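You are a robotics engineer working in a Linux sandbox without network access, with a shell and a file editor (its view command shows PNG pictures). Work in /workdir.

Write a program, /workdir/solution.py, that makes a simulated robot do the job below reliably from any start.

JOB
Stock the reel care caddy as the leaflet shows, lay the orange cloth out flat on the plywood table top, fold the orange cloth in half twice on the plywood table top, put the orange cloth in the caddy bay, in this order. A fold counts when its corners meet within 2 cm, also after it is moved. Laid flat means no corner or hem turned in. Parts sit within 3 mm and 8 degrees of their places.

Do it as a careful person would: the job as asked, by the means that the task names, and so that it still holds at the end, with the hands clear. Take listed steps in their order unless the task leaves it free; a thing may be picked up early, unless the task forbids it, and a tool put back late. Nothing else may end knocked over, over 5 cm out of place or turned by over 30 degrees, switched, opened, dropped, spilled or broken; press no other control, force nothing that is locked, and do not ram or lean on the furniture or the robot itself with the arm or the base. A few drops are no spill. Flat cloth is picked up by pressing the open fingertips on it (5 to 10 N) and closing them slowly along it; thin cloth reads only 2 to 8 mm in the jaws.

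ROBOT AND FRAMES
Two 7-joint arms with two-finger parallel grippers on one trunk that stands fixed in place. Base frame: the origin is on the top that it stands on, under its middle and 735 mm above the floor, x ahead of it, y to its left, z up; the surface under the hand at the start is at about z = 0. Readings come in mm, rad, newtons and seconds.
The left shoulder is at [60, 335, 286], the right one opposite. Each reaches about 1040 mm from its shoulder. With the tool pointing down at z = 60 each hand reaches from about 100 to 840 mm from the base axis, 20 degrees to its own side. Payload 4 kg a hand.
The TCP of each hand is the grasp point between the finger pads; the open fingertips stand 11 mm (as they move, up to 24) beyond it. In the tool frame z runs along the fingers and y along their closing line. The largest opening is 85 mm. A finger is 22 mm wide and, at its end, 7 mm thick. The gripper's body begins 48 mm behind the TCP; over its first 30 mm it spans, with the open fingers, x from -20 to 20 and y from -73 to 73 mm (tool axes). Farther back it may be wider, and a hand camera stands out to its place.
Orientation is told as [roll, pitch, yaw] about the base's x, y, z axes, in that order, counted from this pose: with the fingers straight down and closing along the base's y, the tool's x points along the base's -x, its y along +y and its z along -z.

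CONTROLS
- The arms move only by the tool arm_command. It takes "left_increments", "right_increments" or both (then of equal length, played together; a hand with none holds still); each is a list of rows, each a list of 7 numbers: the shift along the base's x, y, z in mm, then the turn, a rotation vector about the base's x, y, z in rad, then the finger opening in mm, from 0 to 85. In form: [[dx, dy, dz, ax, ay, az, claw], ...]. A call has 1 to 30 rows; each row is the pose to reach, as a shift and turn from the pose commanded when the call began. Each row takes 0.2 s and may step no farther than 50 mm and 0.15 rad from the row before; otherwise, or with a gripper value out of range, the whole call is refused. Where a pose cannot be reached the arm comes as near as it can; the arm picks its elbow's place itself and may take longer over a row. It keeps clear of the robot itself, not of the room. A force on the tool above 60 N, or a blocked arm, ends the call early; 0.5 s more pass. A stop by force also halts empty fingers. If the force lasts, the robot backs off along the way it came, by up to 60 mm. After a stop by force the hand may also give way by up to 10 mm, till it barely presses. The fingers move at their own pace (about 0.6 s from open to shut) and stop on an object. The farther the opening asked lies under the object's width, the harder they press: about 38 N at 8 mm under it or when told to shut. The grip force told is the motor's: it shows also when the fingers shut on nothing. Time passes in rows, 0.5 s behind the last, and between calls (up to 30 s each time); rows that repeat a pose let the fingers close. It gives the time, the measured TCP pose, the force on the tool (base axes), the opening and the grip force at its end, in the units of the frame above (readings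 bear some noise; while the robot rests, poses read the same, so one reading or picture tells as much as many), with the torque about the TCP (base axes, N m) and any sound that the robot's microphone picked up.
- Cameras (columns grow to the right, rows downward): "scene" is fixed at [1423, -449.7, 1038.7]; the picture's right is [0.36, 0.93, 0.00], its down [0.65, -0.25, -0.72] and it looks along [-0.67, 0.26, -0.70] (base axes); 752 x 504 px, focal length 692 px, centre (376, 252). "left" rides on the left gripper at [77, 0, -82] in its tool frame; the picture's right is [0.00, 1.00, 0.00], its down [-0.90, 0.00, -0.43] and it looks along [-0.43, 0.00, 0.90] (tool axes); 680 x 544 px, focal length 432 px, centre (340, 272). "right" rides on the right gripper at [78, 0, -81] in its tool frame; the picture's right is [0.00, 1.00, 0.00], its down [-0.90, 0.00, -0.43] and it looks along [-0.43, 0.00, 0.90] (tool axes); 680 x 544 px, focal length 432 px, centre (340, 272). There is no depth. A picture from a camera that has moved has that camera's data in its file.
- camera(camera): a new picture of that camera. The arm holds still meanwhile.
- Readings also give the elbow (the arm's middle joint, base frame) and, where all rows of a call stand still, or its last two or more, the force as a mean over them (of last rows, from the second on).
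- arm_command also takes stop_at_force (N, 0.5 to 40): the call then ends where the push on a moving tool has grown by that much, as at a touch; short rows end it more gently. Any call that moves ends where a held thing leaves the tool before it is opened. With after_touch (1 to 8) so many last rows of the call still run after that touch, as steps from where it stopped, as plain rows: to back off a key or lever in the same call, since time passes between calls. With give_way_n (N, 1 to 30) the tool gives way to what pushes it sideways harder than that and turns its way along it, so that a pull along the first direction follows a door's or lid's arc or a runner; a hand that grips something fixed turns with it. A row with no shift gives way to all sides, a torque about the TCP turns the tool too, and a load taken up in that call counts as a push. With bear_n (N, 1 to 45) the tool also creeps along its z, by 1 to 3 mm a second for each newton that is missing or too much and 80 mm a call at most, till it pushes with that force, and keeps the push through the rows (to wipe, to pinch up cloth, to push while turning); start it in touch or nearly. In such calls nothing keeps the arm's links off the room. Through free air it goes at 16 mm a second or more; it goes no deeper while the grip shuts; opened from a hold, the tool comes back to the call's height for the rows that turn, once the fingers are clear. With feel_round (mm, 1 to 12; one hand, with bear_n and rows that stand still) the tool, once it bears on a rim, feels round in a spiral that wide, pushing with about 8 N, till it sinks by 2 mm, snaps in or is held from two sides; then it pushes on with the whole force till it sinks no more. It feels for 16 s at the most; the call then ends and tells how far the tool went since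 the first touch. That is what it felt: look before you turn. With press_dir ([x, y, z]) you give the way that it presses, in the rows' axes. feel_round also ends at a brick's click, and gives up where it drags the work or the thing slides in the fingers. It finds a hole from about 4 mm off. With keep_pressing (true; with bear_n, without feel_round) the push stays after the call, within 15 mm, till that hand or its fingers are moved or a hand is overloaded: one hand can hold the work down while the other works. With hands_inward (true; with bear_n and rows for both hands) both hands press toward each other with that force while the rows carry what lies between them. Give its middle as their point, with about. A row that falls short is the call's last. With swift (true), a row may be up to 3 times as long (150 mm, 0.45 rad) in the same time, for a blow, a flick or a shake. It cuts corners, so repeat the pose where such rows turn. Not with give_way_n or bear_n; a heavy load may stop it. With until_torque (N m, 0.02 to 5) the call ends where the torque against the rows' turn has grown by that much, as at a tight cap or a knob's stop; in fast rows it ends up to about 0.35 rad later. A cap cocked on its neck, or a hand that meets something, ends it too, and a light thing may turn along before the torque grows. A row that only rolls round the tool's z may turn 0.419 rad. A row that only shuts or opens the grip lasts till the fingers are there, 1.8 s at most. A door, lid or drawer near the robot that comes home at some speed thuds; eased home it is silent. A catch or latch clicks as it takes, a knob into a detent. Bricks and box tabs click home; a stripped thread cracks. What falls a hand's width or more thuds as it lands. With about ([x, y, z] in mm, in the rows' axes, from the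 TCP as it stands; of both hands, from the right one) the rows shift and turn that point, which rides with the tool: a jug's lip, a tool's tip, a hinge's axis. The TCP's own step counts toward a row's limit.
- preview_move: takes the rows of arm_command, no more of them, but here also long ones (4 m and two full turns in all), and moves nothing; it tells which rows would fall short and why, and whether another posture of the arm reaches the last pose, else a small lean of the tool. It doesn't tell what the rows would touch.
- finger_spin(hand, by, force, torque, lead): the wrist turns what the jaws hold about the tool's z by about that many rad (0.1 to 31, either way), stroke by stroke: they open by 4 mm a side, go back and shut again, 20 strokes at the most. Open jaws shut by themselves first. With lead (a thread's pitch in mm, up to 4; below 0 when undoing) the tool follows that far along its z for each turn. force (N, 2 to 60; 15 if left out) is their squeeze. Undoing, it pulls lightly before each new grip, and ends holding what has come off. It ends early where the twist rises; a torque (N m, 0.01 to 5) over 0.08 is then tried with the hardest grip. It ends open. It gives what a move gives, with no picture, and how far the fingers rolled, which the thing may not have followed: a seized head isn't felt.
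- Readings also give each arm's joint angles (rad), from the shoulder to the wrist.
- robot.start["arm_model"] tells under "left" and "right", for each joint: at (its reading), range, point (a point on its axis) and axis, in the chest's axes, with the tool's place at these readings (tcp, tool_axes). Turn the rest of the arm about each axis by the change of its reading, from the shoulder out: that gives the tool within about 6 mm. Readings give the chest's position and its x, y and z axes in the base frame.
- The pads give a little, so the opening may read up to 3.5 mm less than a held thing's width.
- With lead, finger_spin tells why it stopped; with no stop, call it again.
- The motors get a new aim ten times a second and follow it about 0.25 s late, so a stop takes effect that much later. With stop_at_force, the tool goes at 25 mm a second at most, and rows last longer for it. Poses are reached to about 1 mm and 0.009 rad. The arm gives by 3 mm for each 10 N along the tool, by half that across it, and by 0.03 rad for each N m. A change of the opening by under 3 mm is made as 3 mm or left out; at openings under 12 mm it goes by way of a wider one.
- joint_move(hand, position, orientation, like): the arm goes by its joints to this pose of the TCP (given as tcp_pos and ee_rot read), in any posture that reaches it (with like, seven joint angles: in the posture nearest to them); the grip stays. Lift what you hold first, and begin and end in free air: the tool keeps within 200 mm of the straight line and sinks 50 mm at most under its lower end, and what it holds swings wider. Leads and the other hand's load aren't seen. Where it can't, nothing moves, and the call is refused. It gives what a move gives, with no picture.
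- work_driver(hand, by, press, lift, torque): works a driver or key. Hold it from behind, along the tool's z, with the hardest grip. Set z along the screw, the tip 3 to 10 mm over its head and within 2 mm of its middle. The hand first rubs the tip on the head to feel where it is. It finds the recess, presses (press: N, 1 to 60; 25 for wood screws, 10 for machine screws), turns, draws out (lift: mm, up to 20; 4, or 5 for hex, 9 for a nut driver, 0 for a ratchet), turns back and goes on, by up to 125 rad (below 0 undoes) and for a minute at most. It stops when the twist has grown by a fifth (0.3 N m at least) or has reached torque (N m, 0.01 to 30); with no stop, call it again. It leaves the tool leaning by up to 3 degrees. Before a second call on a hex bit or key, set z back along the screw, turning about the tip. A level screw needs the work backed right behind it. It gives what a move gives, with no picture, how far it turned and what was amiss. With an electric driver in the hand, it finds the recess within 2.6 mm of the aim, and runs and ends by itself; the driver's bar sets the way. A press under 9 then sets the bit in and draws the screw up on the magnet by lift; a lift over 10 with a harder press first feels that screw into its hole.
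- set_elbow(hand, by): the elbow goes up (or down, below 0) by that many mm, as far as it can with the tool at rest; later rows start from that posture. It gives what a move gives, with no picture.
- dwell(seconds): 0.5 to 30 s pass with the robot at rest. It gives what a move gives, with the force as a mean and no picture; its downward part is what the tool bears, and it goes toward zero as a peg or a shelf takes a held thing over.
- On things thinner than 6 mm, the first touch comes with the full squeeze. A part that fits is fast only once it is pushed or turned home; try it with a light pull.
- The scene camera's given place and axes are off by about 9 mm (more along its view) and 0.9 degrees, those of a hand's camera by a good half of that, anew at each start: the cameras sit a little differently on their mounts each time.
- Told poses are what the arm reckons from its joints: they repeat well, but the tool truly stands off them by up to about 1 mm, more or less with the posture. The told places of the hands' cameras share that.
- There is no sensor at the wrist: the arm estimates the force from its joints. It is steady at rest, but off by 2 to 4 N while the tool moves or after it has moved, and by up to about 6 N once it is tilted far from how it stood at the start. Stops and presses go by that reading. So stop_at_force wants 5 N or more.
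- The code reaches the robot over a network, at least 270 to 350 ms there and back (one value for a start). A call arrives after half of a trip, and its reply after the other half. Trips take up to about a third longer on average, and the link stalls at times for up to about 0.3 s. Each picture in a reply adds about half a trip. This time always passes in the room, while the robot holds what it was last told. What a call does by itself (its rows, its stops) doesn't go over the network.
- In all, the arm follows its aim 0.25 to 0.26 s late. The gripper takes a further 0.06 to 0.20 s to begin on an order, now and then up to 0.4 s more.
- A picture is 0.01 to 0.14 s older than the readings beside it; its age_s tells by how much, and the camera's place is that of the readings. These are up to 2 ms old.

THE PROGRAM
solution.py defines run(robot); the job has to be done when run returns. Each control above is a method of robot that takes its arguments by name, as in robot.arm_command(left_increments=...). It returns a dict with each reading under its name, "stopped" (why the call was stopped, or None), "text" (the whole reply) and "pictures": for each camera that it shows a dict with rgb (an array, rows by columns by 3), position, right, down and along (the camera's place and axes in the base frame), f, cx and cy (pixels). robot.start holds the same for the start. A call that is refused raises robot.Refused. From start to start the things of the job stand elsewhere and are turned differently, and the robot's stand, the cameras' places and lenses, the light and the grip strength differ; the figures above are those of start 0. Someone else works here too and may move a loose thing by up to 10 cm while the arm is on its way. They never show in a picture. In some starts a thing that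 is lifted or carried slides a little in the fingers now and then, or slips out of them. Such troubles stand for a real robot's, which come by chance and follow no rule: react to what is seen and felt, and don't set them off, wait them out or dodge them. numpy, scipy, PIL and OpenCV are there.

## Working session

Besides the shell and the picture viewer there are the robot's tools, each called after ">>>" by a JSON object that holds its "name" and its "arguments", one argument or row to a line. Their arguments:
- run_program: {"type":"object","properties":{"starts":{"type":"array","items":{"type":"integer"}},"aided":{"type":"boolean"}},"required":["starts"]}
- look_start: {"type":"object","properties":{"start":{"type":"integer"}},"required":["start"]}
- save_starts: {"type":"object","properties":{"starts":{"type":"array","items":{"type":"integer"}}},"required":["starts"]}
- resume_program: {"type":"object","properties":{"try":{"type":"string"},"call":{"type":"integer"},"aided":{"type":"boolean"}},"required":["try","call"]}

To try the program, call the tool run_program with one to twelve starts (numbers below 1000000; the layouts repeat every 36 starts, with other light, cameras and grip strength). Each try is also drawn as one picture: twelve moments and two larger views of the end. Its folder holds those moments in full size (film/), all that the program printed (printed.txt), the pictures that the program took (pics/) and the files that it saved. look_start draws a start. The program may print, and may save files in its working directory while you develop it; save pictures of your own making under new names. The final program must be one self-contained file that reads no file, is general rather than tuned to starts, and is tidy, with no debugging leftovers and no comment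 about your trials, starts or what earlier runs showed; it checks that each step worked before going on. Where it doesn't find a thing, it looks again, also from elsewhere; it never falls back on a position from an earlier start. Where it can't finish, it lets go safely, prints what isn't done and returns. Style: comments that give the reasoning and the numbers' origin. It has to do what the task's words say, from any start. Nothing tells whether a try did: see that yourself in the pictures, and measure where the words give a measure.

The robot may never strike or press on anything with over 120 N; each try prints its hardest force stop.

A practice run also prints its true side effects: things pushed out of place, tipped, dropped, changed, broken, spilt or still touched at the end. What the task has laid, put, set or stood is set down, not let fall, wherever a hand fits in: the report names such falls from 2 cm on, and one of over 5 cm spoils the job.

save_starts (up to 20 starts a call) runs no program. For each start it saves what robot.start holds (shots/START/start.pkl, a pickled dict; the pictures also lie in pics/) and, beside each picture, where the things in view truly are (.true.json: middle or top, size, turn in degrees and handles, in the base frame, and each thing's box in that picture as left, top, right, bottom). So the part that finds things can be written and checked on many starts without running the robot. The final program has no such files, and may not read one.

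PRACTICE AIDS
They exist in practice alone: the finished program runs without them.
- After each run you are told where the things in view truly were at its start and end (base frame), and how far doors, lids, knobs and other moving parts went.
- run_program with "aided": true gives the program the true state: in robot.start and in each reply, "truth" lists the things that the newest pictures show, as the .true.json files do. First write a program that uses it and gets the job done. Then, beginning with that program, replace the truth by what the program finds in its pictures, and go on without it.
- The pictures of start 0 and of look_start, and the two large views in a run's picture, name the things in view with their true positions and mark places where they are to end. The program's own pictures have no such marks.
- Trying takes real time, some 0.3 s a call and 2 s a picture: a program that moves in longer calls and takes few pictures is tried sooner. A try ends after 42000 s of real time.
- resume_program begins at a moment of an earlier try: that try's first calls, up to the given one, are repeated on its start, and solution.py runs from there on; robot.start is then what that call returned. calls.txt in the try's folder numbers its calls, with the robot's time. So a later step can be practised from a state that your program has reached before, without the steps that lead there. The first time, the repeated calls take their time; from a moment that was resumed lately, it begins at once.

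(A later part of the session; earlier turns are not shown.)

View /workdir/tmp/v.jpg

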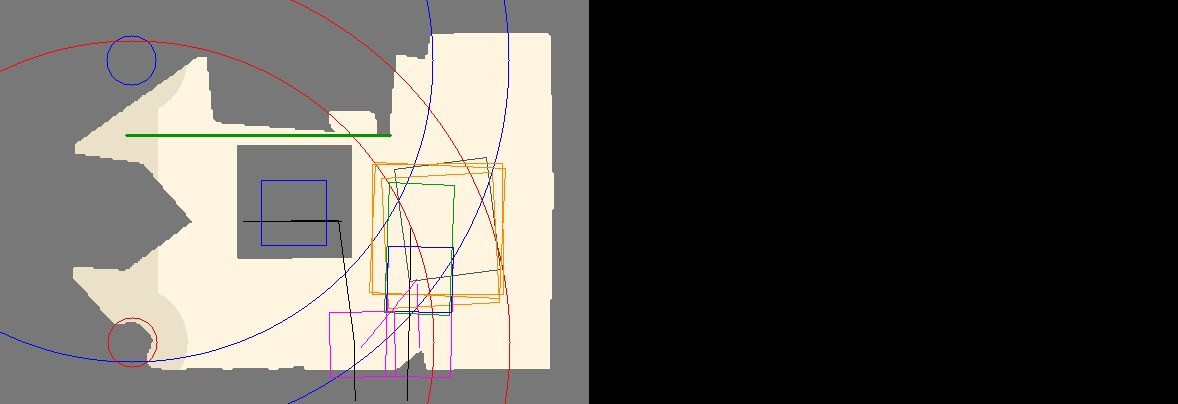

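```bash
cd /workdir; ls; ls src dev; wc -l src/*; cat src/10_head.py src/20_view.py src/25_arms.py
```

```text
dev
old
pics
runs
shots
solution.py
src
start0
tmp
dev:
build.sh
cfeat.py
chain.py
chain2.py
crop.py
cset.py
cshow.py
dry.py
dry2.py
dry3.py
e1.py
e2.py
e3.py
e4.py
evs.py
f1.py
flats.py
hook.py
l1.py
l2.py
l3.py
l4.py
l5.py
l6.py
l7.py
l8.py
l9.py
lab.py
labx.py
laby.py
lays.py
lg.sh
lib0.py
load.py
looks.py
m1.py
maps.py
mkset.py
mock.py
mont.py
raw.py
rect.py
res.sh
seq.py
spreads.py
t1.py
t10.py
t11.py
t12.py
t13.py
t14.py
t15.py
t16.py
t17.py
t2.py
t20.py
t21.py
t22.py
t23.py
t24.py
t25.py
t26.py
t27.py
t28.py
t29.py
t3.py
t30.py
t31.py
t32.py
t33.py
t34.py
t35.py
t36.py
t37.py
t38.py
t39.py
t4.py
t40.py
t41.py
t42.py
t43.py
t44.py
t45.py
t5.py
t6.py
t7.py
t8.py
t9.py
tl.sh
vis1.py
x1.py
x2.py
x3.py
x4.py
x5.py
x6.py
x7.py
x8.py

src:
10_head.py
20_view.py
25_arms.py
30_caddy.py
40_parts.py
50_bench.py
60_stock.py
70_outline.py
75_plan.py
77_edge.py
80_handling.py
82_spread.py
85_fold.py
90_run.py
    80 src/10_head.py
    52 src/20_view.py
   175 src/25_arms.py
   136 src/30_caddy.py
   260 src/40_parts.py
   324 src/50_bench.py
   346 src/60_stock.py
   136 src/70_outline.py
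   271 src/75_plan.py
   177 src/77_edge.py
   129 src/80_handling.py
   163 src/82_spread.py
   122 src/85_fold.py
    43 src/90_run.py
  2414 total
"""Stock the reel care caddy, spread the orange cloth, fold it twice and lay it in the bay.

Lengths are in mm and angles in rad unless a name says degrees. Caddy coordinates are
(u, v, z): from the caddy's middle, u along the rack toward its smallest hole, v toward
the rack and the leaflet behind it, z up from the table.
"""
import contextlib
import functools
import itertools
from collections import namedtuple

import cv2
import numpy as np
from scipy.ndimage import (binary_fill_holes, distance_transform_edt, gaussian_filter1d,
                           map_coordinates, maximum_filter1d)
from scipy.optimize import least_squares, minimize
from scipy.spatial.transform import Rotation as Rot

UP = np.array([0.0, 0.0, 1.0])
HANDS = ("left", "right")


class Trouble(Exception):
    """A step can't be finished; the text says what is missing."""


def unit(v):
    v = np.asarray(v, float)
    return v / np.maximum(np.linalg.norm(v, axis=-1, keepdims=True), 1e-9)


def dist(a, b):
    return float(np.linalg.norm(np.asarray(a, float) - np.asarray(b, float)))


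def at(p, z):
    """The point over p at the height z."""
    return np.array([p[0], p[1], z], float)


def heading(v):
    return float(np.arctan2(v[1], v[0]))


def toward(angle):
    return np.array([np.cos(angle), np.sin(angle), 0.0])


def wrap(angle, period=2 * np.pi):
    return (angle + period / 2) % period - period / 2


def turn(angle):
    c, s = np.cos(angle), np.sin(angle)
    return np.array([[c, -s, 0.0], [s, c, 0.0], [0.0, 0.0, 1.0]])


def to_base(pose, points):
    """Points of a frame that lies at pose (x, y, yaw) on the table, in the base frame."""
    return np.asarray(points, float) @ turn(pose[2]).T + at(pose, 0)


def from_base(pose, points):
    return (np.asarray(points, float) - at(pose, 0)) @ turn(pose[2])


def fit_line(points):
    """Middle, direction (from the first point to the last) and scatter of the points."""
    middle = points.mean(0)
    _, spread, axes = np.linalg.svd(points - middle, full_matrices=False)
    return (middle, axes[0] * np.sign(axes[0] @ (points[-1] - points[0])),
            spread[1] / np.sqrt(len(points)))


def grid(centre, half, step, z):
    """Level grid of points: rows run along y, columns along x."""
    x, y = np.meshgrid(*(np.arange(-h, h + step / 2, step) for h in half))
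    return np.stack([x + centre[0], y + centre[1], np.full(x.shape, float(z))], -1)


# ---------------------------------------------------------------------------- pictures

class View:
    """One picture of a hand camera. mount (shift, turn) corrects the camera's told place."""

    def __init__(self, picture, mount):
        self.rgb, self.f = picture["rgb"], picture["f"]
        self.middle = np.array([picture["cx"], picture["cy"]]) - 0.5
        axes = np.column_stack([picture[k] for k in ("right", "down", "along")])
        self.told = np.array(picture["position"], float), Rot.from_matrix(axes).as_matrix()
        self.place(mount)
        # In logarithms, light and colour cast are offsets and drop out of differences.
        self.log = np.log(cv2.GaussianBlur(self.rgb.astype(np.float32), (0, 0), 0.8) + 6)
        self.grey = self.log.mean(2)
        self.slopes = [cv2.Sobel(self.log, cv2.CV_32F, *order) / 8 for order in ((1, 0), (0, 1))]

    def place(self, mount):
        p, R = self.told
        self.p, self.R = p + R @ mount[:3], R @ Rot.from_rotvec(mount[3:]).as_matrix()
        return self

    def project(self, points):
        q = (np.asarray(points, float) - self.p) @ self.R
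        return self.middle + self.f * q[..., :2] / np.maximum(q[..., 2:], 1e-3)

    def on_level(self, pixels, z):
        """Where the rays through these pixels meet the level z."""
        flat = (np.asarray(pixels, float) - self.middle) / self.f
        ray = np.concatenate([flat, np.ones(flat.shape[:-1] + (1,))], -1) @ self.R.T
        return self.p + ray * (z - self.p[2]) / ray[..., 2:]

    def sees(self, pixels):
        """False outside the picture and behind the wide-open fingers and the palm."""
        u, v = pixels[..., 0], pixels[..., 1]
        height, width = self.grey.shape
        side, low = np.abs(u - self.middle[0]) / self.f, (v - self.middle[1]) / self.f
        fingers = (low > 0.07) & (side > 0.24) & (side < 0.43 + low) | (low > 0.58)
        return (u > 3) & (u < width - 4) & (v > 3) & (v < height - 4) & ~fingers

    def sample(self, image, pixels):
        flat = pixels.reshape(-1, 2).astype(np.float32)
        rows = np.resize(flat, (len(flat) // 1000 + 1, 1000, 2))   # remap wants a table
        out = cv2.remap(image, rows, None, cv2.INTER_LINEAR, borderMode=cv2.BORDER_REPLICATE)
        out = out.reshape((-1,) + image.shape[2:])[:len(flat)]
        return out.reshape(pixels.shape[:-1] + image.shape[2:])

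    def tones(self, reference):
        """Red over green, green over blue and brightness, each against a reference colour."""
        r, g, b = cv2.split(self.log - reference.astype(np.float32))
        return cv2.merge([r - g, g - b, (r + g + b) / 3])


# ---------------------------------------------------------------------------- the arms

# A pose is [x, y, z, facing, lean x, lean y, opening]: facing is the heading of the tool's
# x (the camera's side), lean the way and the angle that the fingers point off plumb.
SHOULDER = {"left": np.array([60.0, 335.0, 286.0]), "right": np.array([60.0, -335.0, 286.0])}
WRIST_BACK = 310.0      # from the TCP back to the wrist's centre, by the arm model
LONGEST = 712.0         # shoulder to wrist; the straight arm has 735 and is singular there
SHORTEST = 255.0        # the elbow's limit allows 243
CAMERA, CAMERA_PITCH = np.array([77.5, 0.0, -81.5]), 0.445
WIDE = 85.0
DOWN_AXES = np.diag([-1.0, 1.0, -1.0])   # the tool's axes at roll = pitch = yaw = 0


def pose_at(p, facing, lean=(0, 0), opening=WIDE):
    return np.array([p[0], p[1], p[2], facing, lean[0], lean[1], opening], float)


def changed(pose, z=None, opening=None, by=(0, 0, 0)):
    pose = pose + [*by, 0, 0, 0, 0]
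    pose[2] = pose[2] if z is None else z
    pose[6] = pose[6] if opening is None else opening
    return pose


def leaning(pose):
    return cv2.Rodrigues(np.array([pose[5], -pose[4], 0.0]))[0]


def axes_of(pose):
    c, s = np.cos(pose[3]), np.sin(pose[3])
    return leaning(pose) @ np.array([[c, s, 0.0], [s, -c, 0.0], [0.0, 0.0, -1.0]])


def pose_of(p, R, opening):
    """The pose that has the tool's axes R."""
    pose = pose_at(p, 0, unit(R[:2, 2]) * np.arccos(np.clip(-R[2, 2], -1, 1)), opening)
    pose[3] = heading(leaning(pose).T @ R[:, 0])
    return pose


def wrist_of(pose):
    return pose[:3] - WRIST_BACK * axes_of(pose)[:, 2]


def tip_drop(pose):
    """How far the fingertips' lowest corner lies under the TCP; they advance as they close."""
    x, y, z = axes_of(pose)[2]
    return -z * (24 - 13 * (max(pose[6] - 10, 0) / 75) ** 2) + 11 * abs(x) + (pose[6] / 2 + 7) * abs(y)


def outward(hand, p):
    """Level direction from the hand's shoulder to the point."""
    return unit(at(p[:3] - SHOULDER[hand], 0))


def least_lean(hand, p, way):
    """The least lean toward way that keeps the wrist in reach (cosine rule); inf if none does."""
    d = p[:3] - SHOULDER[hand]
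    need = (d @ d + WRIST_BACK ** 2 - LONGEST ** 2) / (2 * WRIST_BACK)
    most = np.hypot(d @ way, d[2])
    if need > most:
        return np.inf
    return max(0.0, np.arcsin(max(need / most, -1.0)) - np.arctan2(-d[2], d @ way))


def reaching(hand, pose):
    """The pose, leaning away from the shoulder by as much more as the arm needs to get there."""
    way = outward(hand, pose)
    for extra in np.arange(0, 1.3, 0.02):
        tried = pose + [0, 0, 0, 0, *(extra * way[:2]), 0]
        if dist(wrist_of(tried), SHOULDER[hand]) <= LONGEST + 0.5:
            break
    return tried


def unwound(hand, poses):
    """The poses with their facings counted from the far side: the last joint has its stop where
    the camera faces the shoulder, so the hand must never turn past there."""
    poses = np.array(poses)
    out = np.array([heading(outward(hand, pose)) for pose in poses])
    poses[:, 3] = out + wrap(poses[:, 3] - out)
    return poses


def parking(hand):
    return pose_at((380, np.sign(SHOULDER[hand][1]) * 400, 450), 0)


class Rig:
    """Both arms and their cameras, moved by absolute poses."""

    def __init__(self, robot):
        self.robot, self.read = robot, robot.start
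        self.opening = dict.fromkeys(HANDS, WIDE)
        self.mount = {hand: np.zeros(6) for hand in HANDS}

    def width(self, hand):
        return self.read[hand + "_gripper_width"]

    def force(self, hand):
        return np.array(self.read[hand + "_force"], float)

    def pose(self, hand):
        R = Rot.from_euler("xyz", self.read[hand + "_ee_rot"]).as_matrix() @ DOWN_AXES
        return pose_of(self.read[hand + "_tcp_pos"], R, self.opening[hand])

    def note(self, reply):
        self.read = {**self.read, **reply}
        return reply["stopped"]

    def move(self, ways, step=45.0, **options):
        """Pass through each hand's poses, in step with the other; gives why it stopped."""
        # One more row at the end lets the arm come to rest before it is read.
        knots = {hand: unwound(hand, [self.pose(hand), *way, way[-1]]) for hand, way in ways.items()}
        counts = 1
        for knot in knots.values():
            change = np.diff(knot, axis=0)
            angle = np.abs(change[:, 3]) + np.linalg.norm(change[:, 4:6], axis=1)
            shift = np.linalg.norm(change[:, :3], axis=1)
            counts = np.maximum(counts, np.ceil(np.maximum(shift / step, angle / 0.13)))
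        rows = {hand: [changed(a + (b - a) * (k + 1) / n, opening=b[6])
                       for a, b, n in zip(knot, knot[1:], counts) for k in range(int(n))]
                for hand, knot in knots.items()}
        for first in range(0, int(counts.sum()), 30):
            call, openings = {}, dict(self.opening)
            for hand, poses in rows.items():
                now, poses = self.pose(hand), poses[first:first + 30]
                call[hand + "_increments"] = [
                    [*(pose[:3] - now[:3]).tolist(),
                     *Rot.from_matrix(axes_of(pose) @ axes_of(now).T).as_rotvec().tolist(),
                     float(pose[6])] for pose in poses]
                self.opening[hand] = poses[-1][6]
            try:
                stopped = self.note(self.robot.arm_command(**call, **options))
            except self.robot.Refused as refusal:   # the call before has fallen short
                self.opening = openings
                return str(refusal)
            if stopped:
                return stopped
        return None

    def go(self, hand, *poses, **options):
        return self.move({hand: poses}, **options)

    def feel_down(self, hand, pose, force):
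        """Go to the pose till something is touched; True if it was reached."""
        # The force is reckoned from the joints and jumps at times: a real touch stops it twice.
        return not (self.go(hand, pose, stop_at_force=force)
                    and (self.force(hand)[2] > 5 or self.go(hand, pose, stop_at_force=force)))

    def unwind(self, hand):
        """Park by the joints, with the elbow up and the wrist in the middle of its range."""
        pose = parking(hand)
        angles = Rot.from_matrix(axes_of(pose) @ DOWN_AXES).as_euler("xyz")
        # It is refused while the other arm is in the way.
        with contextlib.suppress(self.robot.Refused):
            self.note(self.robot.joint_move(hand=hand, position=pose[:3].tolist(),
                                            orientation=angles.tolist(),
                                            like=[0, 0.3, 0, 1.3, 0, 1.4, 0]))

    def raise_elbow(self, hand, height):
        sunk = height - self.read[hand + "_elbow"][2]
        if sunk > 30:
            with contextlib.suppress(self.robot.Refused):
                self.note(self.robot.set_elbow(hand=hand, by=float(sunk)))

    def wait(self, seconds):
        self.note(self.robot.dwell(seconds=seconds))

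    def look(self, hand):
        reply = self.robot.camera(camera=hand)
        self.note(reply)
        return View(reply["pictures"][hand], self.mount[hand])
```

```bash
cd /workdir; cat src/70_outline.py src/75_plan.py
```

```text
# -------------------------------------------------------------------- seeing the cloth

SIDE = 310.0            # the cloth's side, measured as it lies flat

# A point of the outline: the way into the cloth there, and how much it is like a true corner.
Corner = namedtuple("Corner", "point inward score")


def crossing(a, b):
    """Where two level lines, each (point, direction, ...), meet."""
    return a[0] + a[1] * np.cross(b[0] - a[0], b[1])[2] / (np.cross(a[1], b[1])[2] + 1e-9)


def border_of(quad, count):
    return np.concatenate([np.linspace(a, b, count, endpoint=False)
                           for a, b in zip(quad, np.roll(quad, -1, 0))])


class Outline:
    """The cloth as it lies, seen from above at one cell a millimetre."""

    def __init__(self, cells, mask, whole):
        self.origin, self.whole, self.area = cells[0, 0], whole, float(mask.sum())
        self.centre = cells[mask].mean(0)
        self.depth = distance_transform_edt(mask) - distance_transform_edt(~mask)
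        border = cv2.findContours(mask.astype(np.uint8), cv2.RETR_EXTERNAL,
                                  cv2.CHAIN_APPROX_NONE)[0][0][::-1, 0]
        border = gaussian_filter1d(cells[border[:, 1], border[:, 0]], 1.5, axis=0, mode="wrap")
        length = np.cumsum(np.linalg.norm(border - np.roll(border, 1, 0), axis=1))
        steps = np.arange(length[0], length[-1], 1.0)
        # Counterclockwise, a point each millimetre.
        self.border = np.column_stack([np.interp(steps, length, c) for c in border.T])

    def inside(self, points):
        """How far the points lie inside the outline."""
        index = (points - self.origin)[..., 1::-1]
        return map_coordinates(self.depth, index.reshape(-1, 2).T, order=1,
                               mode="nearest").reshape(index.shape[:-1])

    def corners(self):
        """The outline's tips. A true corner is sharp and square, between straight hems; or it
        ends a narrow point of bunched cloth, while a fold makes a wide one."""
        border, found = self.border, []
        before, after = (unit(s * (np.roll(border, -s * 22, 0) - border)) for s in (-1, 1))
        bend = np.arctan2(np.cross(before, after)[:, 2], (before * after).sum(1))
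        for i in np.flatnonzero((bend > 0.45) & (bend == maximum_filter1d(bend, 45, mode="wrap"))):
            a, b = (fit_line(border.take(i + s * np.arange(5, 38), 0, mode="wrap")) for s in (-1, 1))
            misfit = [np.arcsin(a[1] @ b[1]) / 0.3, max(a[2], b[2]) / 1.5,
                      dist(crossing(a, b), border[i]) / 8]
            arms = unit(border.take([i - 70, i + 70], 0, mode="wrap") - border[i])
            spread = np.arctan2(np.cross(arms[1], arms[0])[2], arms[0] @ arms[1]) % (2 * np.pi)
            found.append(Corner(border[i], unit(a[1] + b[1]),
                                1 / (1 + np.square(misfit).sum()) - 0.35 * (spread - np.pi / 2)))
        return found

    def quad(self):
        """The four-cornered figure that fits the outline, counterclockwise."""
        box = cv2.boxPoints(cv2.minAreaRect(self.border[:, :2].astype(np.float32)))
        quad = np.array([at(p, self.origin[2]) for p in box])
        for _ in range(2):
            lines = []
            for a, b in zip(quad, np.roll(quad, -1, 0)):
                marks = np.linspace(a, b, 50)[4:-4]
                nearest = np.linalg.norm(marks[:, None] - self.border, axis=2).argmin(1)
                lines.append(fit_line(self.border[nearest]))
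            quad = np.array([crossing(lines[k - 1], lines[k]) for k in range(4)])
        return quad

    def turned_in(self):
        """(point, inward, shortfall) of the corners that are turned in; None if a hem is.

        A corner that merely curls up is still pointed. The smallest one that can be turned in has
        legs of 20 mm: it falls 14 mm short, and is 28 mm wide where it ends.
        """
        quad, faults = self.quad(), []
        sides = np.linalg.norm(quad - np.roll(quad, -1, 0), axis=1)
        hems = border_of(quad, 10).reshape(4, 10, 3)[:, 2:-1]
        if (np.abs(sides - SIDE).max() > 15 or abs(dist(*quad[::2]) - dist(*quad[1::2])) > 45
                or self.inside(hems).min() < -10):
            return None
        for corner in quad:
            inward = unit(quad.mean(0) - corner)
            cells = to_base([*corner[:2], heading(inward)], grid((35, 0), (50, 30), 1, 0))
            widths = (self.inside(cells) > 0).sum(0)
            first = (widths[:-4] > 0).argmax()
            if first - 15 > 12 or widths[first + 4] > 22:
                faults.append((corner, inward, first - 15))
        return faults

    def is_flat(self):
        return self.whole and self.turned_in() == []

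    def excess(self, long, short):
        """By how much the outline is longer, wider and more askew than a rectangle of that size."""
        quad = self.quad()
        sides = np.linalg.norm(quad - np.roll(quad, -1, 0), axis=1)
        sides = np.roll(sides, int(sides[::2].sum() < sides[1::2].sum()))
        return np.append(sides - [long, short] * 2, (dist(quad[0], quad[2]) - dist(quad[1], quad[3])) / 2)


def box_corners(low, high):
    return np.array(list(itertools.product(*zip(low, high))), float)


def see_cloth(bench, hand, view, centre, least=0.08):
    """The largest patch on the table that is much redder than the plywood, or None."""
    cells = grid(centre, (400, 400), 1.0, min(floor_under(bench.frame(), at(centre, 0)), BAY_Z) + 2)
    pixels = view.project(cells)

    def behind(box):
        covered = np.zeros(view.grey.shape, np.float32)
        hull = view.project(to_base(bench.caddy[hand], box_corners(box[0] - 2, box[1] + 2)))
        cv2.fillConvexPoly(covered, cv2.convexHull(hull.clip(-9999, 9999).astype(np.int32)), 1.0)
        return view.sample(covered, pixels) > 0.5

    room, seen, caddy = bench.room_at(cells), view.sees(pixels), behind(WALLS)
    table = seen & (room > 10) & ~caddy
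    if table.sum() < 2.5 * least * SIDE ** 2:
        return None
    tones = view.sample(view.tones(bench.white[hand]), pixels)
    red, yellow, _ = np.moveaxis(tones - np.percentile(tones[table], 25, axis=0), -1, 0)
    # The cloth is 0.33 redder than the plywood; its border is half way up. The caddy's wood is
    # as red, but only 0.15 yellower where the cloth is 0.45.
    mask = ((red > 0.18) & seen & ~behind(RACK)
            & np.where(caddy, cv2.GaussianBlur(yellow, (0, 0), 1.5) > 0.32, room > -30))
    mask = cv2.morphologyEx(mask.astype(np.uint8), cv2.MORPH_OPEN, np.ones((3, 3), np.uint8))
    labels = cv2.connectedComponents(mask, connectivity=4)[1]
    mask = binary_fill_holes(labels == np.bincount(labels[(mask > 0) & ((room > 0) | caddy)],
                                                   minlength=2).argmax())
    if not least < mask.sum() / SIDE ** 2 < 1.5:
        return None
    rim = cv2.dilate(mask.astype(np.uint8), np.ones((5, 5), np.uint8)) > 0
    whole = seen[rim].all() and not (rim[[0, -1]].any() or rim[:, [0, -1]].any())
    return Outline(cells, mask, whole)


# ------------------------------------------------------- planning to hang and lay the cloth

PINCH = 40.0            # opening of a pinch; it takes half of that up into the jaws
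PINCH_INSET = 31.0      # from a corner along its hem: nearer, the outer finger curls the corner under

# One way to hang the cloth from two pinches and lay it down: the span between them, how far
# behind them it comes to lie, its length then, how far the fingers point toward it, and the
# pinches' path (behind and over their last place). Down a slope the hem trails from its first
# touch, about 35 mm behind its last place, and the drag pulls it straight.
Drape = namedtuple("Drape", "span behind length nod path")
SPREAD = Drape(200.0, 295.0, SIDE, 0.0, ((370, 323), (315, 273), (55, 45), (15, 18), (0, 14)))
FOLD = Drape(278.0, 143.0, SIDE / 2, 0.75, ((195, 175), (180, 150), (140, 115), (45, 38), (0, 12)))

# Where the held line comes to rest: its middle, its heading, and the way the cloth trails.
Lane = namedtuple("Lane", "middle heading trail")
Spot = namedtuple("Spot", "cost point closing")


def fingertip(pose):
    """The spot that the shut fingers pinch: of leaning ones it is toward their lower edge."""
    x, _, z = axes_of(pose).T
    return pose[:3] + 24 * z - 8 * np.clip(x[2] / 0.15, -1, 1) * x


def tips_at(point, facing, lean, opening=0.0):
    pose = pose_at(point, facing, lean, opening)
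    return changed(pose, by=point - fingertip(pose))


def touching(point, facing, lean, opening):
    """The pose whose fingertips just touch one layer of cloth there."""
    pose = tips_at(point, facing, lean, opening)
    return changed(pose, z=point[2] + 1 + tip_drop(pose))


def toward_each_other(poses):
    """For each hand, the part along its jaws of the way toward the other hand."""
    middle = np.mean([pose[:3] for pose in poses.values()], 0)
    jaws = {hand: at(axes_of(pose)[:, 1], 0) for hand, pose in poses.items()}
    return {hand: jaws[hand] * (jaws[hand] @ unit(at(middle - pose[:3], 0))) for hand, pose in poses.items()}


def workable(bench, poses, margin=8):
    return (all(can_take(hand, pose) and bench.clearance(hand, pose) > margin
                for hand, pose in poses.items()) and (len(poses) < 2 or gap_between(poses) > 6))


def cheapest(options, count=None):
    return sorted(options, key=lambda option: option[0])[:count]


def least_cost(options, most):
    return min([most, *(option[0] for option in options)])


def pinch_poses(bench, hand, spots):
    """(cost, pose) of pinches there. Both fingertips must touch, so they lean only sideways."""
    options = []
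    for (cost, point, closing), side in itertools.product(spots, (-1, 1)):
        facing = closing + side * np.pi / 2
        floors = floor_under(bench.frame(), point + np.outer([-1, 0, 1], toward(closing)) * (PINCH / 2 + 14))
        if (twist(hand, pose_at(point, facing)) < TWIST and dist(point[:2], SHOULDER[hand][:2]) < 940
                and floors.max() == floors.min() < RACK_Z):
            for lean in np.radians(np.arange(-42, 43, 7)):
                pose = touching(at(point, floors[0]), facing, toward(facing) * lean, PINCH)
                # Bench.clearance takes the bay as filled to the brim.
                if workable(bench, {hand: changed(pose, by=UP * RACK_Z * (floors[0] > 0))}, 4):
                    options.append((cost + 3 * lean ** 2 + 0.03 * twist(hand, pose) ** 2, pose))
    return cheapest(options)


def pinch_pairs(bench, ends, count):
    """The cheapest (cost, poses by hand) for a hand at one of the spots of each end."""
    pairs = []
    for order in (ends, ends[::-1]):
        left, right = (pinch_poses(bench, *job)[:16] for job in zip(HANDS, order))
        pairs += [(a[0] + b[0], dict(zip(HANDS, (a[1], b[1])))) for a in left for b in right]
    return list(itertools.islice((pair for pair in cheapest(pairs) if gap_between(pair[1]) > 12), count))


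def corner_spots(outline, corner, partner, offset):
    """Pinches that far from the tip along its hem, with both fingertips on the cloth."""
    hem = max((turn(side * np.pi / 4) @ corner.inward for side in (-1, 1)),
              key=lambda hem: hem @ (partner - corner.point))
    wanted = corner.point + hem * offset
    points, spots = grid(wanted, (45, 45), 3, 0).reshape(-1, 3), []
    for turned in np.radians(np.arange(-90, 90, 22.5)):
        closing = heading(hem) + turned
        pads = np.array([toward(closing) * s * (PINCH / 2 + 5) + toward(closing + np.pi / 2) * t
                         for s in (-1, 0, 1) for t in (-10, 10)])
        good = points[(outline.inside(points[:, None] + pads) > 2).all(1)]
        if len(good):
            away = np.linalg.norm(good - wanted, axis=1)
            # A ridge along the hem would leave the hem creased under; one across it doesn't.
            spots.append(Spot(away.min() / 30 + 2 * abs(turned), good[away.argmin()], closing))
    return spots


def hem_pinches(bench, quad):
    """Pinch pairs at the ends of the quad's first hem; 13 mm inside it, the whole width of the
    fingertips is on the cloth."""
    along = unit(at(quad[1] - quad[0], 0))
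    return pinch_pairs(bench, [
        [Spot(0, at(corner, 0) + way * PINCH_INSET + np.cross(UP, along) * 13, heading(along))]
        for corner, way in ((quad[0], along), (quad[1], -along))], 1)


def middle_pinches(bench, quad):
    """Pinch pairs that raise a ridge along the line half way from the quad's first hem."""
    ends = at(quad[0] + quad[3], 0) / 2, at(quad[1] + quad[2], 0) / 2
    along = unit(ends[1] - ends[0])
    return pinch_pairs(bench, [[Spot(0, end + way * (SIDE - FOLD.span) / 2, heading(along) + np.pi / 2)]
                               for end, way in zip(ends, (along, -along))], 3)


def each_hem(quad):
    return [np.roll(quad, k, 0) for k in range(4)]


def laid_quad(lane, drape):
    """The corners as the cloth lies then, counterclockwise."""
    return rectangle(lane.middle + lane.trail * (drape.behind - drape.length), lane.trail, drape.length, SIDE)


def rectangle(hem, axis, length, width):
    """The corners, counterclockwise, beginning with the two of the hem whose middle is given."""
    return to_base([*hem[:2], heading(axis)],
                   [[s * length, t * width / 2, 0] for s, t in ((0, 1), (0, -1), (1, -1), (1, 1))])


def laying(lane, drape):
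    nod = drape.nod * np.cross(toward(lane.heading), lane.trail)[2]
    return [(lane.middle + lane.trail * back + UP * up, lane.heading, nod) for back, up in drape.path]


class Hold:
    """The hands on the cloth as one frame. Its places are (middle of the pinches, heading of
    their line, nod of the fingers to the left of it). The hands lean as little as they can."""

    def __init__(self, poses):
        self.hands = list(poses)
        tips = np.array([fingertip(pose) for pose in poses.values()])
        self.middle, self.span = at(tips.mean(0), 0), dist(tips[0, :2], tips[-1, :2])
        self.heading = heading(tips[-1] - tips[0]) if self.span else poses[self.hands[0]][3]
        self.grips = {hand: (axes_of(pose), pose[3]) for hand, pose in poses.items()}
        self.first_heading = self.heading

    def hand_at(self, hand, point, angle, nod, lean):
        """The pose with that nod, leaning by that much more away from its shoulder."""
        return tips_at(point, self.grips[hand][1] + angle - self.first_heading,
                       toward(angle + np.pi / 2) * nod + outward(hand, point) * lean)

    def poses(self, middle, angle, nod):
        # Hands that are in each other's way nod apart. If one leaned along the line toward the
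        # other, it would turn its corner of the cloth under.
        for apart in np.arange(0, 0.9, 0.08):
            poses = {}
            for hand, side in zip(self.hands, (-1, 1)):
                point = middle + toward(angle) * side * self.span / 2
                own = np.sign(np.cross(toward(angle), outward(hand, point))[2])
                for lean in np.arange(0, 1.3, 0.05):
                    poses[hand] = self.hand_at(hand, point, angle, nod + own * apart, lean)
                    if dist(wrist_of(poses[hand]), SHOULDER[hand]) <= LONGEST - 4:
                        break
            if len(poses) < 2 or gap_between(poses) > 12:
                break
        return poses

    def turns_over(self, body, lane):
        """1 if cloth that lies toward body from the pinches is turned over in that lane, else -1."""
        return -np.cross(toward(self.heading), body)[2] * np.cross(toward(lane.heading), lane.trail)[2]

    def way_to(self, bench, lane, drape):
        """The places from the pinches up, over and down the lane; or None."""
        last = self.heading + wrap(lane.heading - self.heading)
        down = laying(lane._replace(heading=last), drape)
        over = [(self.middle + at(down[0][0] - self.middle, 0) * t,
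                 self.heading + (last - self.heading) * t, down[0][2] * t) for t in np.linspace(0, 1, 7)]

        def brushes(places):
            return bench.over_tall_things(np.array([p + toward(angle) * SIDE * t for p, angle, _ in places
                                                    for t in np.linspace(-0.5, 0.5, 7)]))

        z = drape.path[0][1] + 15 + TALLEST * brushes(over[1:])
        way = ([(at(self.middle, up), self.heading, 0) for up in (40, z / 2)]
               + [(at(p, z), *angles) for p, *angles in over] + down)
        checks = [down[-1], *down[:3], *way[1:8:2], way[2], (at(lane.middle, 130), *down[0][1:])]
        if brushes(down[:3]) or not all(workable(bench, self.poses(*place), 4) for place in checks):
            return None
        return way


class RidgeHold(Hold):
    """A hold on a ridge along the line: the hands only nod about it, so that it stays straight."""

    def hand_at(self, hand, point, angle, nod, lean):
        nod += lean * np.sign(np.cross(toward(angle), outward(hand, point))[2])
        R = cv2.Rodrigues(toward(angle) * nod)[0] @ turn(angle - self.first_heading) @ self.grips[hand][0]
        pose = pose_of(point, R, 0.0)
        pose = tips_at(point, pose[3], pose[4:6])
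        return changed(pose, z=max(pose[2], tip_drop(pose) + 3))


class Lanes:
    """The places where cloth can be laid in one way, best first. then(quad) is the cost of
    taking it up from there for the next step."""

    def __init__(self, bench, drape, then):
        self.bench, self.drape = bench, drape
        self.then = functools.cache(lambda k: then(laid_quad(self.all[k][1], drape)))
        middles = bench.cells[::4, ::4].reshape(-1, 3)
        middles, self.all = middles[bench.cloth_room(middles) > 25], []
        # From the left hand's pinch to the right hand's is the base's -y, give or take 105 degrees.
        for angle, side in itertools.product(np.radians(np.arange(-195, 16, 15)), (-1, 1)):
            trail = np.cross(UP, toward(angle)) * side
            quad = laid_quad(Lane(np.zeros(3), angle, trail), drape)
            room, landing = (bench.cloth_room(middles[:, None] + border_of(quad, 5) + trail * back).min(1)
                             for back in (0, 35))
            cost = np.maximum(60 - np.minimum(room, landing + 15), 0) / 15 + 100 * (room < 32) + 100 * (landing < 12)
            for hand, end in zip(HANDS, (-0.5, 0.5)):
                # With the fingers plumb an arm reaches 720 mm; in the air it may lean for more.
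                for back, easy in ((0, 700), (drape.path[0][0], 840)):
                    point = middles + toward(angle) * end * drape.span + trail * back
                    reach = np.linalg.norm((point - SHOULDER[hand])[:, :2], axis=1)
                    cost += (np.maximum(np.maximum(reach - easy, 430 - reach), 0) / 150) ** 2
                cost += (np.linalg.norm((middles + quad.mean(0) - SHOULDER[hand])[:, :2], axis=1) / 800) ** 4
            self.all += [(cost[k], Lane(middles[k], angle, trail)) for k in np.argsort(cost)[:10] if cost[k] < 15]
        self.all = cheapest(self.all)

    def best(self, hold, extra=lambda lane: 0):
        """(cost, lane, way) of the best one that these hands can follow; extra is a further cost."""
        best = 50.0, None, None
        for cost, k in cheapest((cost + 0.25 * abs(wrap(lane.heading - hold.heading)) + extra(lane), k)
                                for k, (cost, lane) in enumerate(self.all)):
            if cost > best[0] - 0.3:
                break
            way = hold.way_to(self.bench, self.all[k][1], self.drape)
            if way and cost + self.then(k) < best[0]:
                best = cost + self.then(k), self.all[k][1], way
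        return best


def fold_plan(bench, lanes, quad):
    """(poses, lane, way) to lift the flat cloth by its middle line and lay it doubled; or None."""
    for _, poses in cheapest(pair for hem in each_hem(quad)[:2] for pair in middle_pinches(bench, hem)):
        _, lane, way = lanes.best(RidgeHold(poses))
        if lane:
            return poses, lane, way
    return None


def fold_places(bench, lanes, quad):
    """(cost, quad) of nearby places from which the flat cloth can be folded, with some reach to spare."""
    shifts, leans = grid((0, 0), (240, 240), 6, 0).reshape(-1, 3), np.radians(np.arange(-42, 43, 7))
    middles, places = at(quad.mean(0), 0) + shifts, []
    for turned in np.radians(np.arange(-45, 45, 7.5)):
        shape = (quad - quad.mean(0)) @ turn(turned).T
        room = bench.cloth_room(middles[:, None] + border_of(shape, 8)).min(1)
        for along in (unit(hem[1] - hem[0]) for hem in each_hem(shape)):
            wrists = (WRIST_BACK + 24) * (np.outer(np.cos(leans), UP) + np.outer(np.sin(leans), along))
            cost = (np.linalg.norm(shifts, axis=1) / 150 + 4 * abs(turned)
                    + np.maximum(25 - room, 0) / 10 + 100 * (room < 10))
            for hand, end in zip(HANDS, (-0.5, 0.5)):
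                spare = LONGEST - np.linalg.norm(
                    middles[:, None] + along * end * FOLD.span + wrists - SHOULDER[hand], axis=2)
                cost += (2 * leans ** 2 + np.maximum(20 - spare, 0) / 8 + 100 * (spare < 4)).min(1)
            places += [(cost.min(), middles[cost.argmin()] + shape)] * bool(cost.min() < 12)
    return list(itertools.islice((place for place in cheapest(places, 12)
                                  if fold_plan(bench, lanes, place[1])), 2))
```

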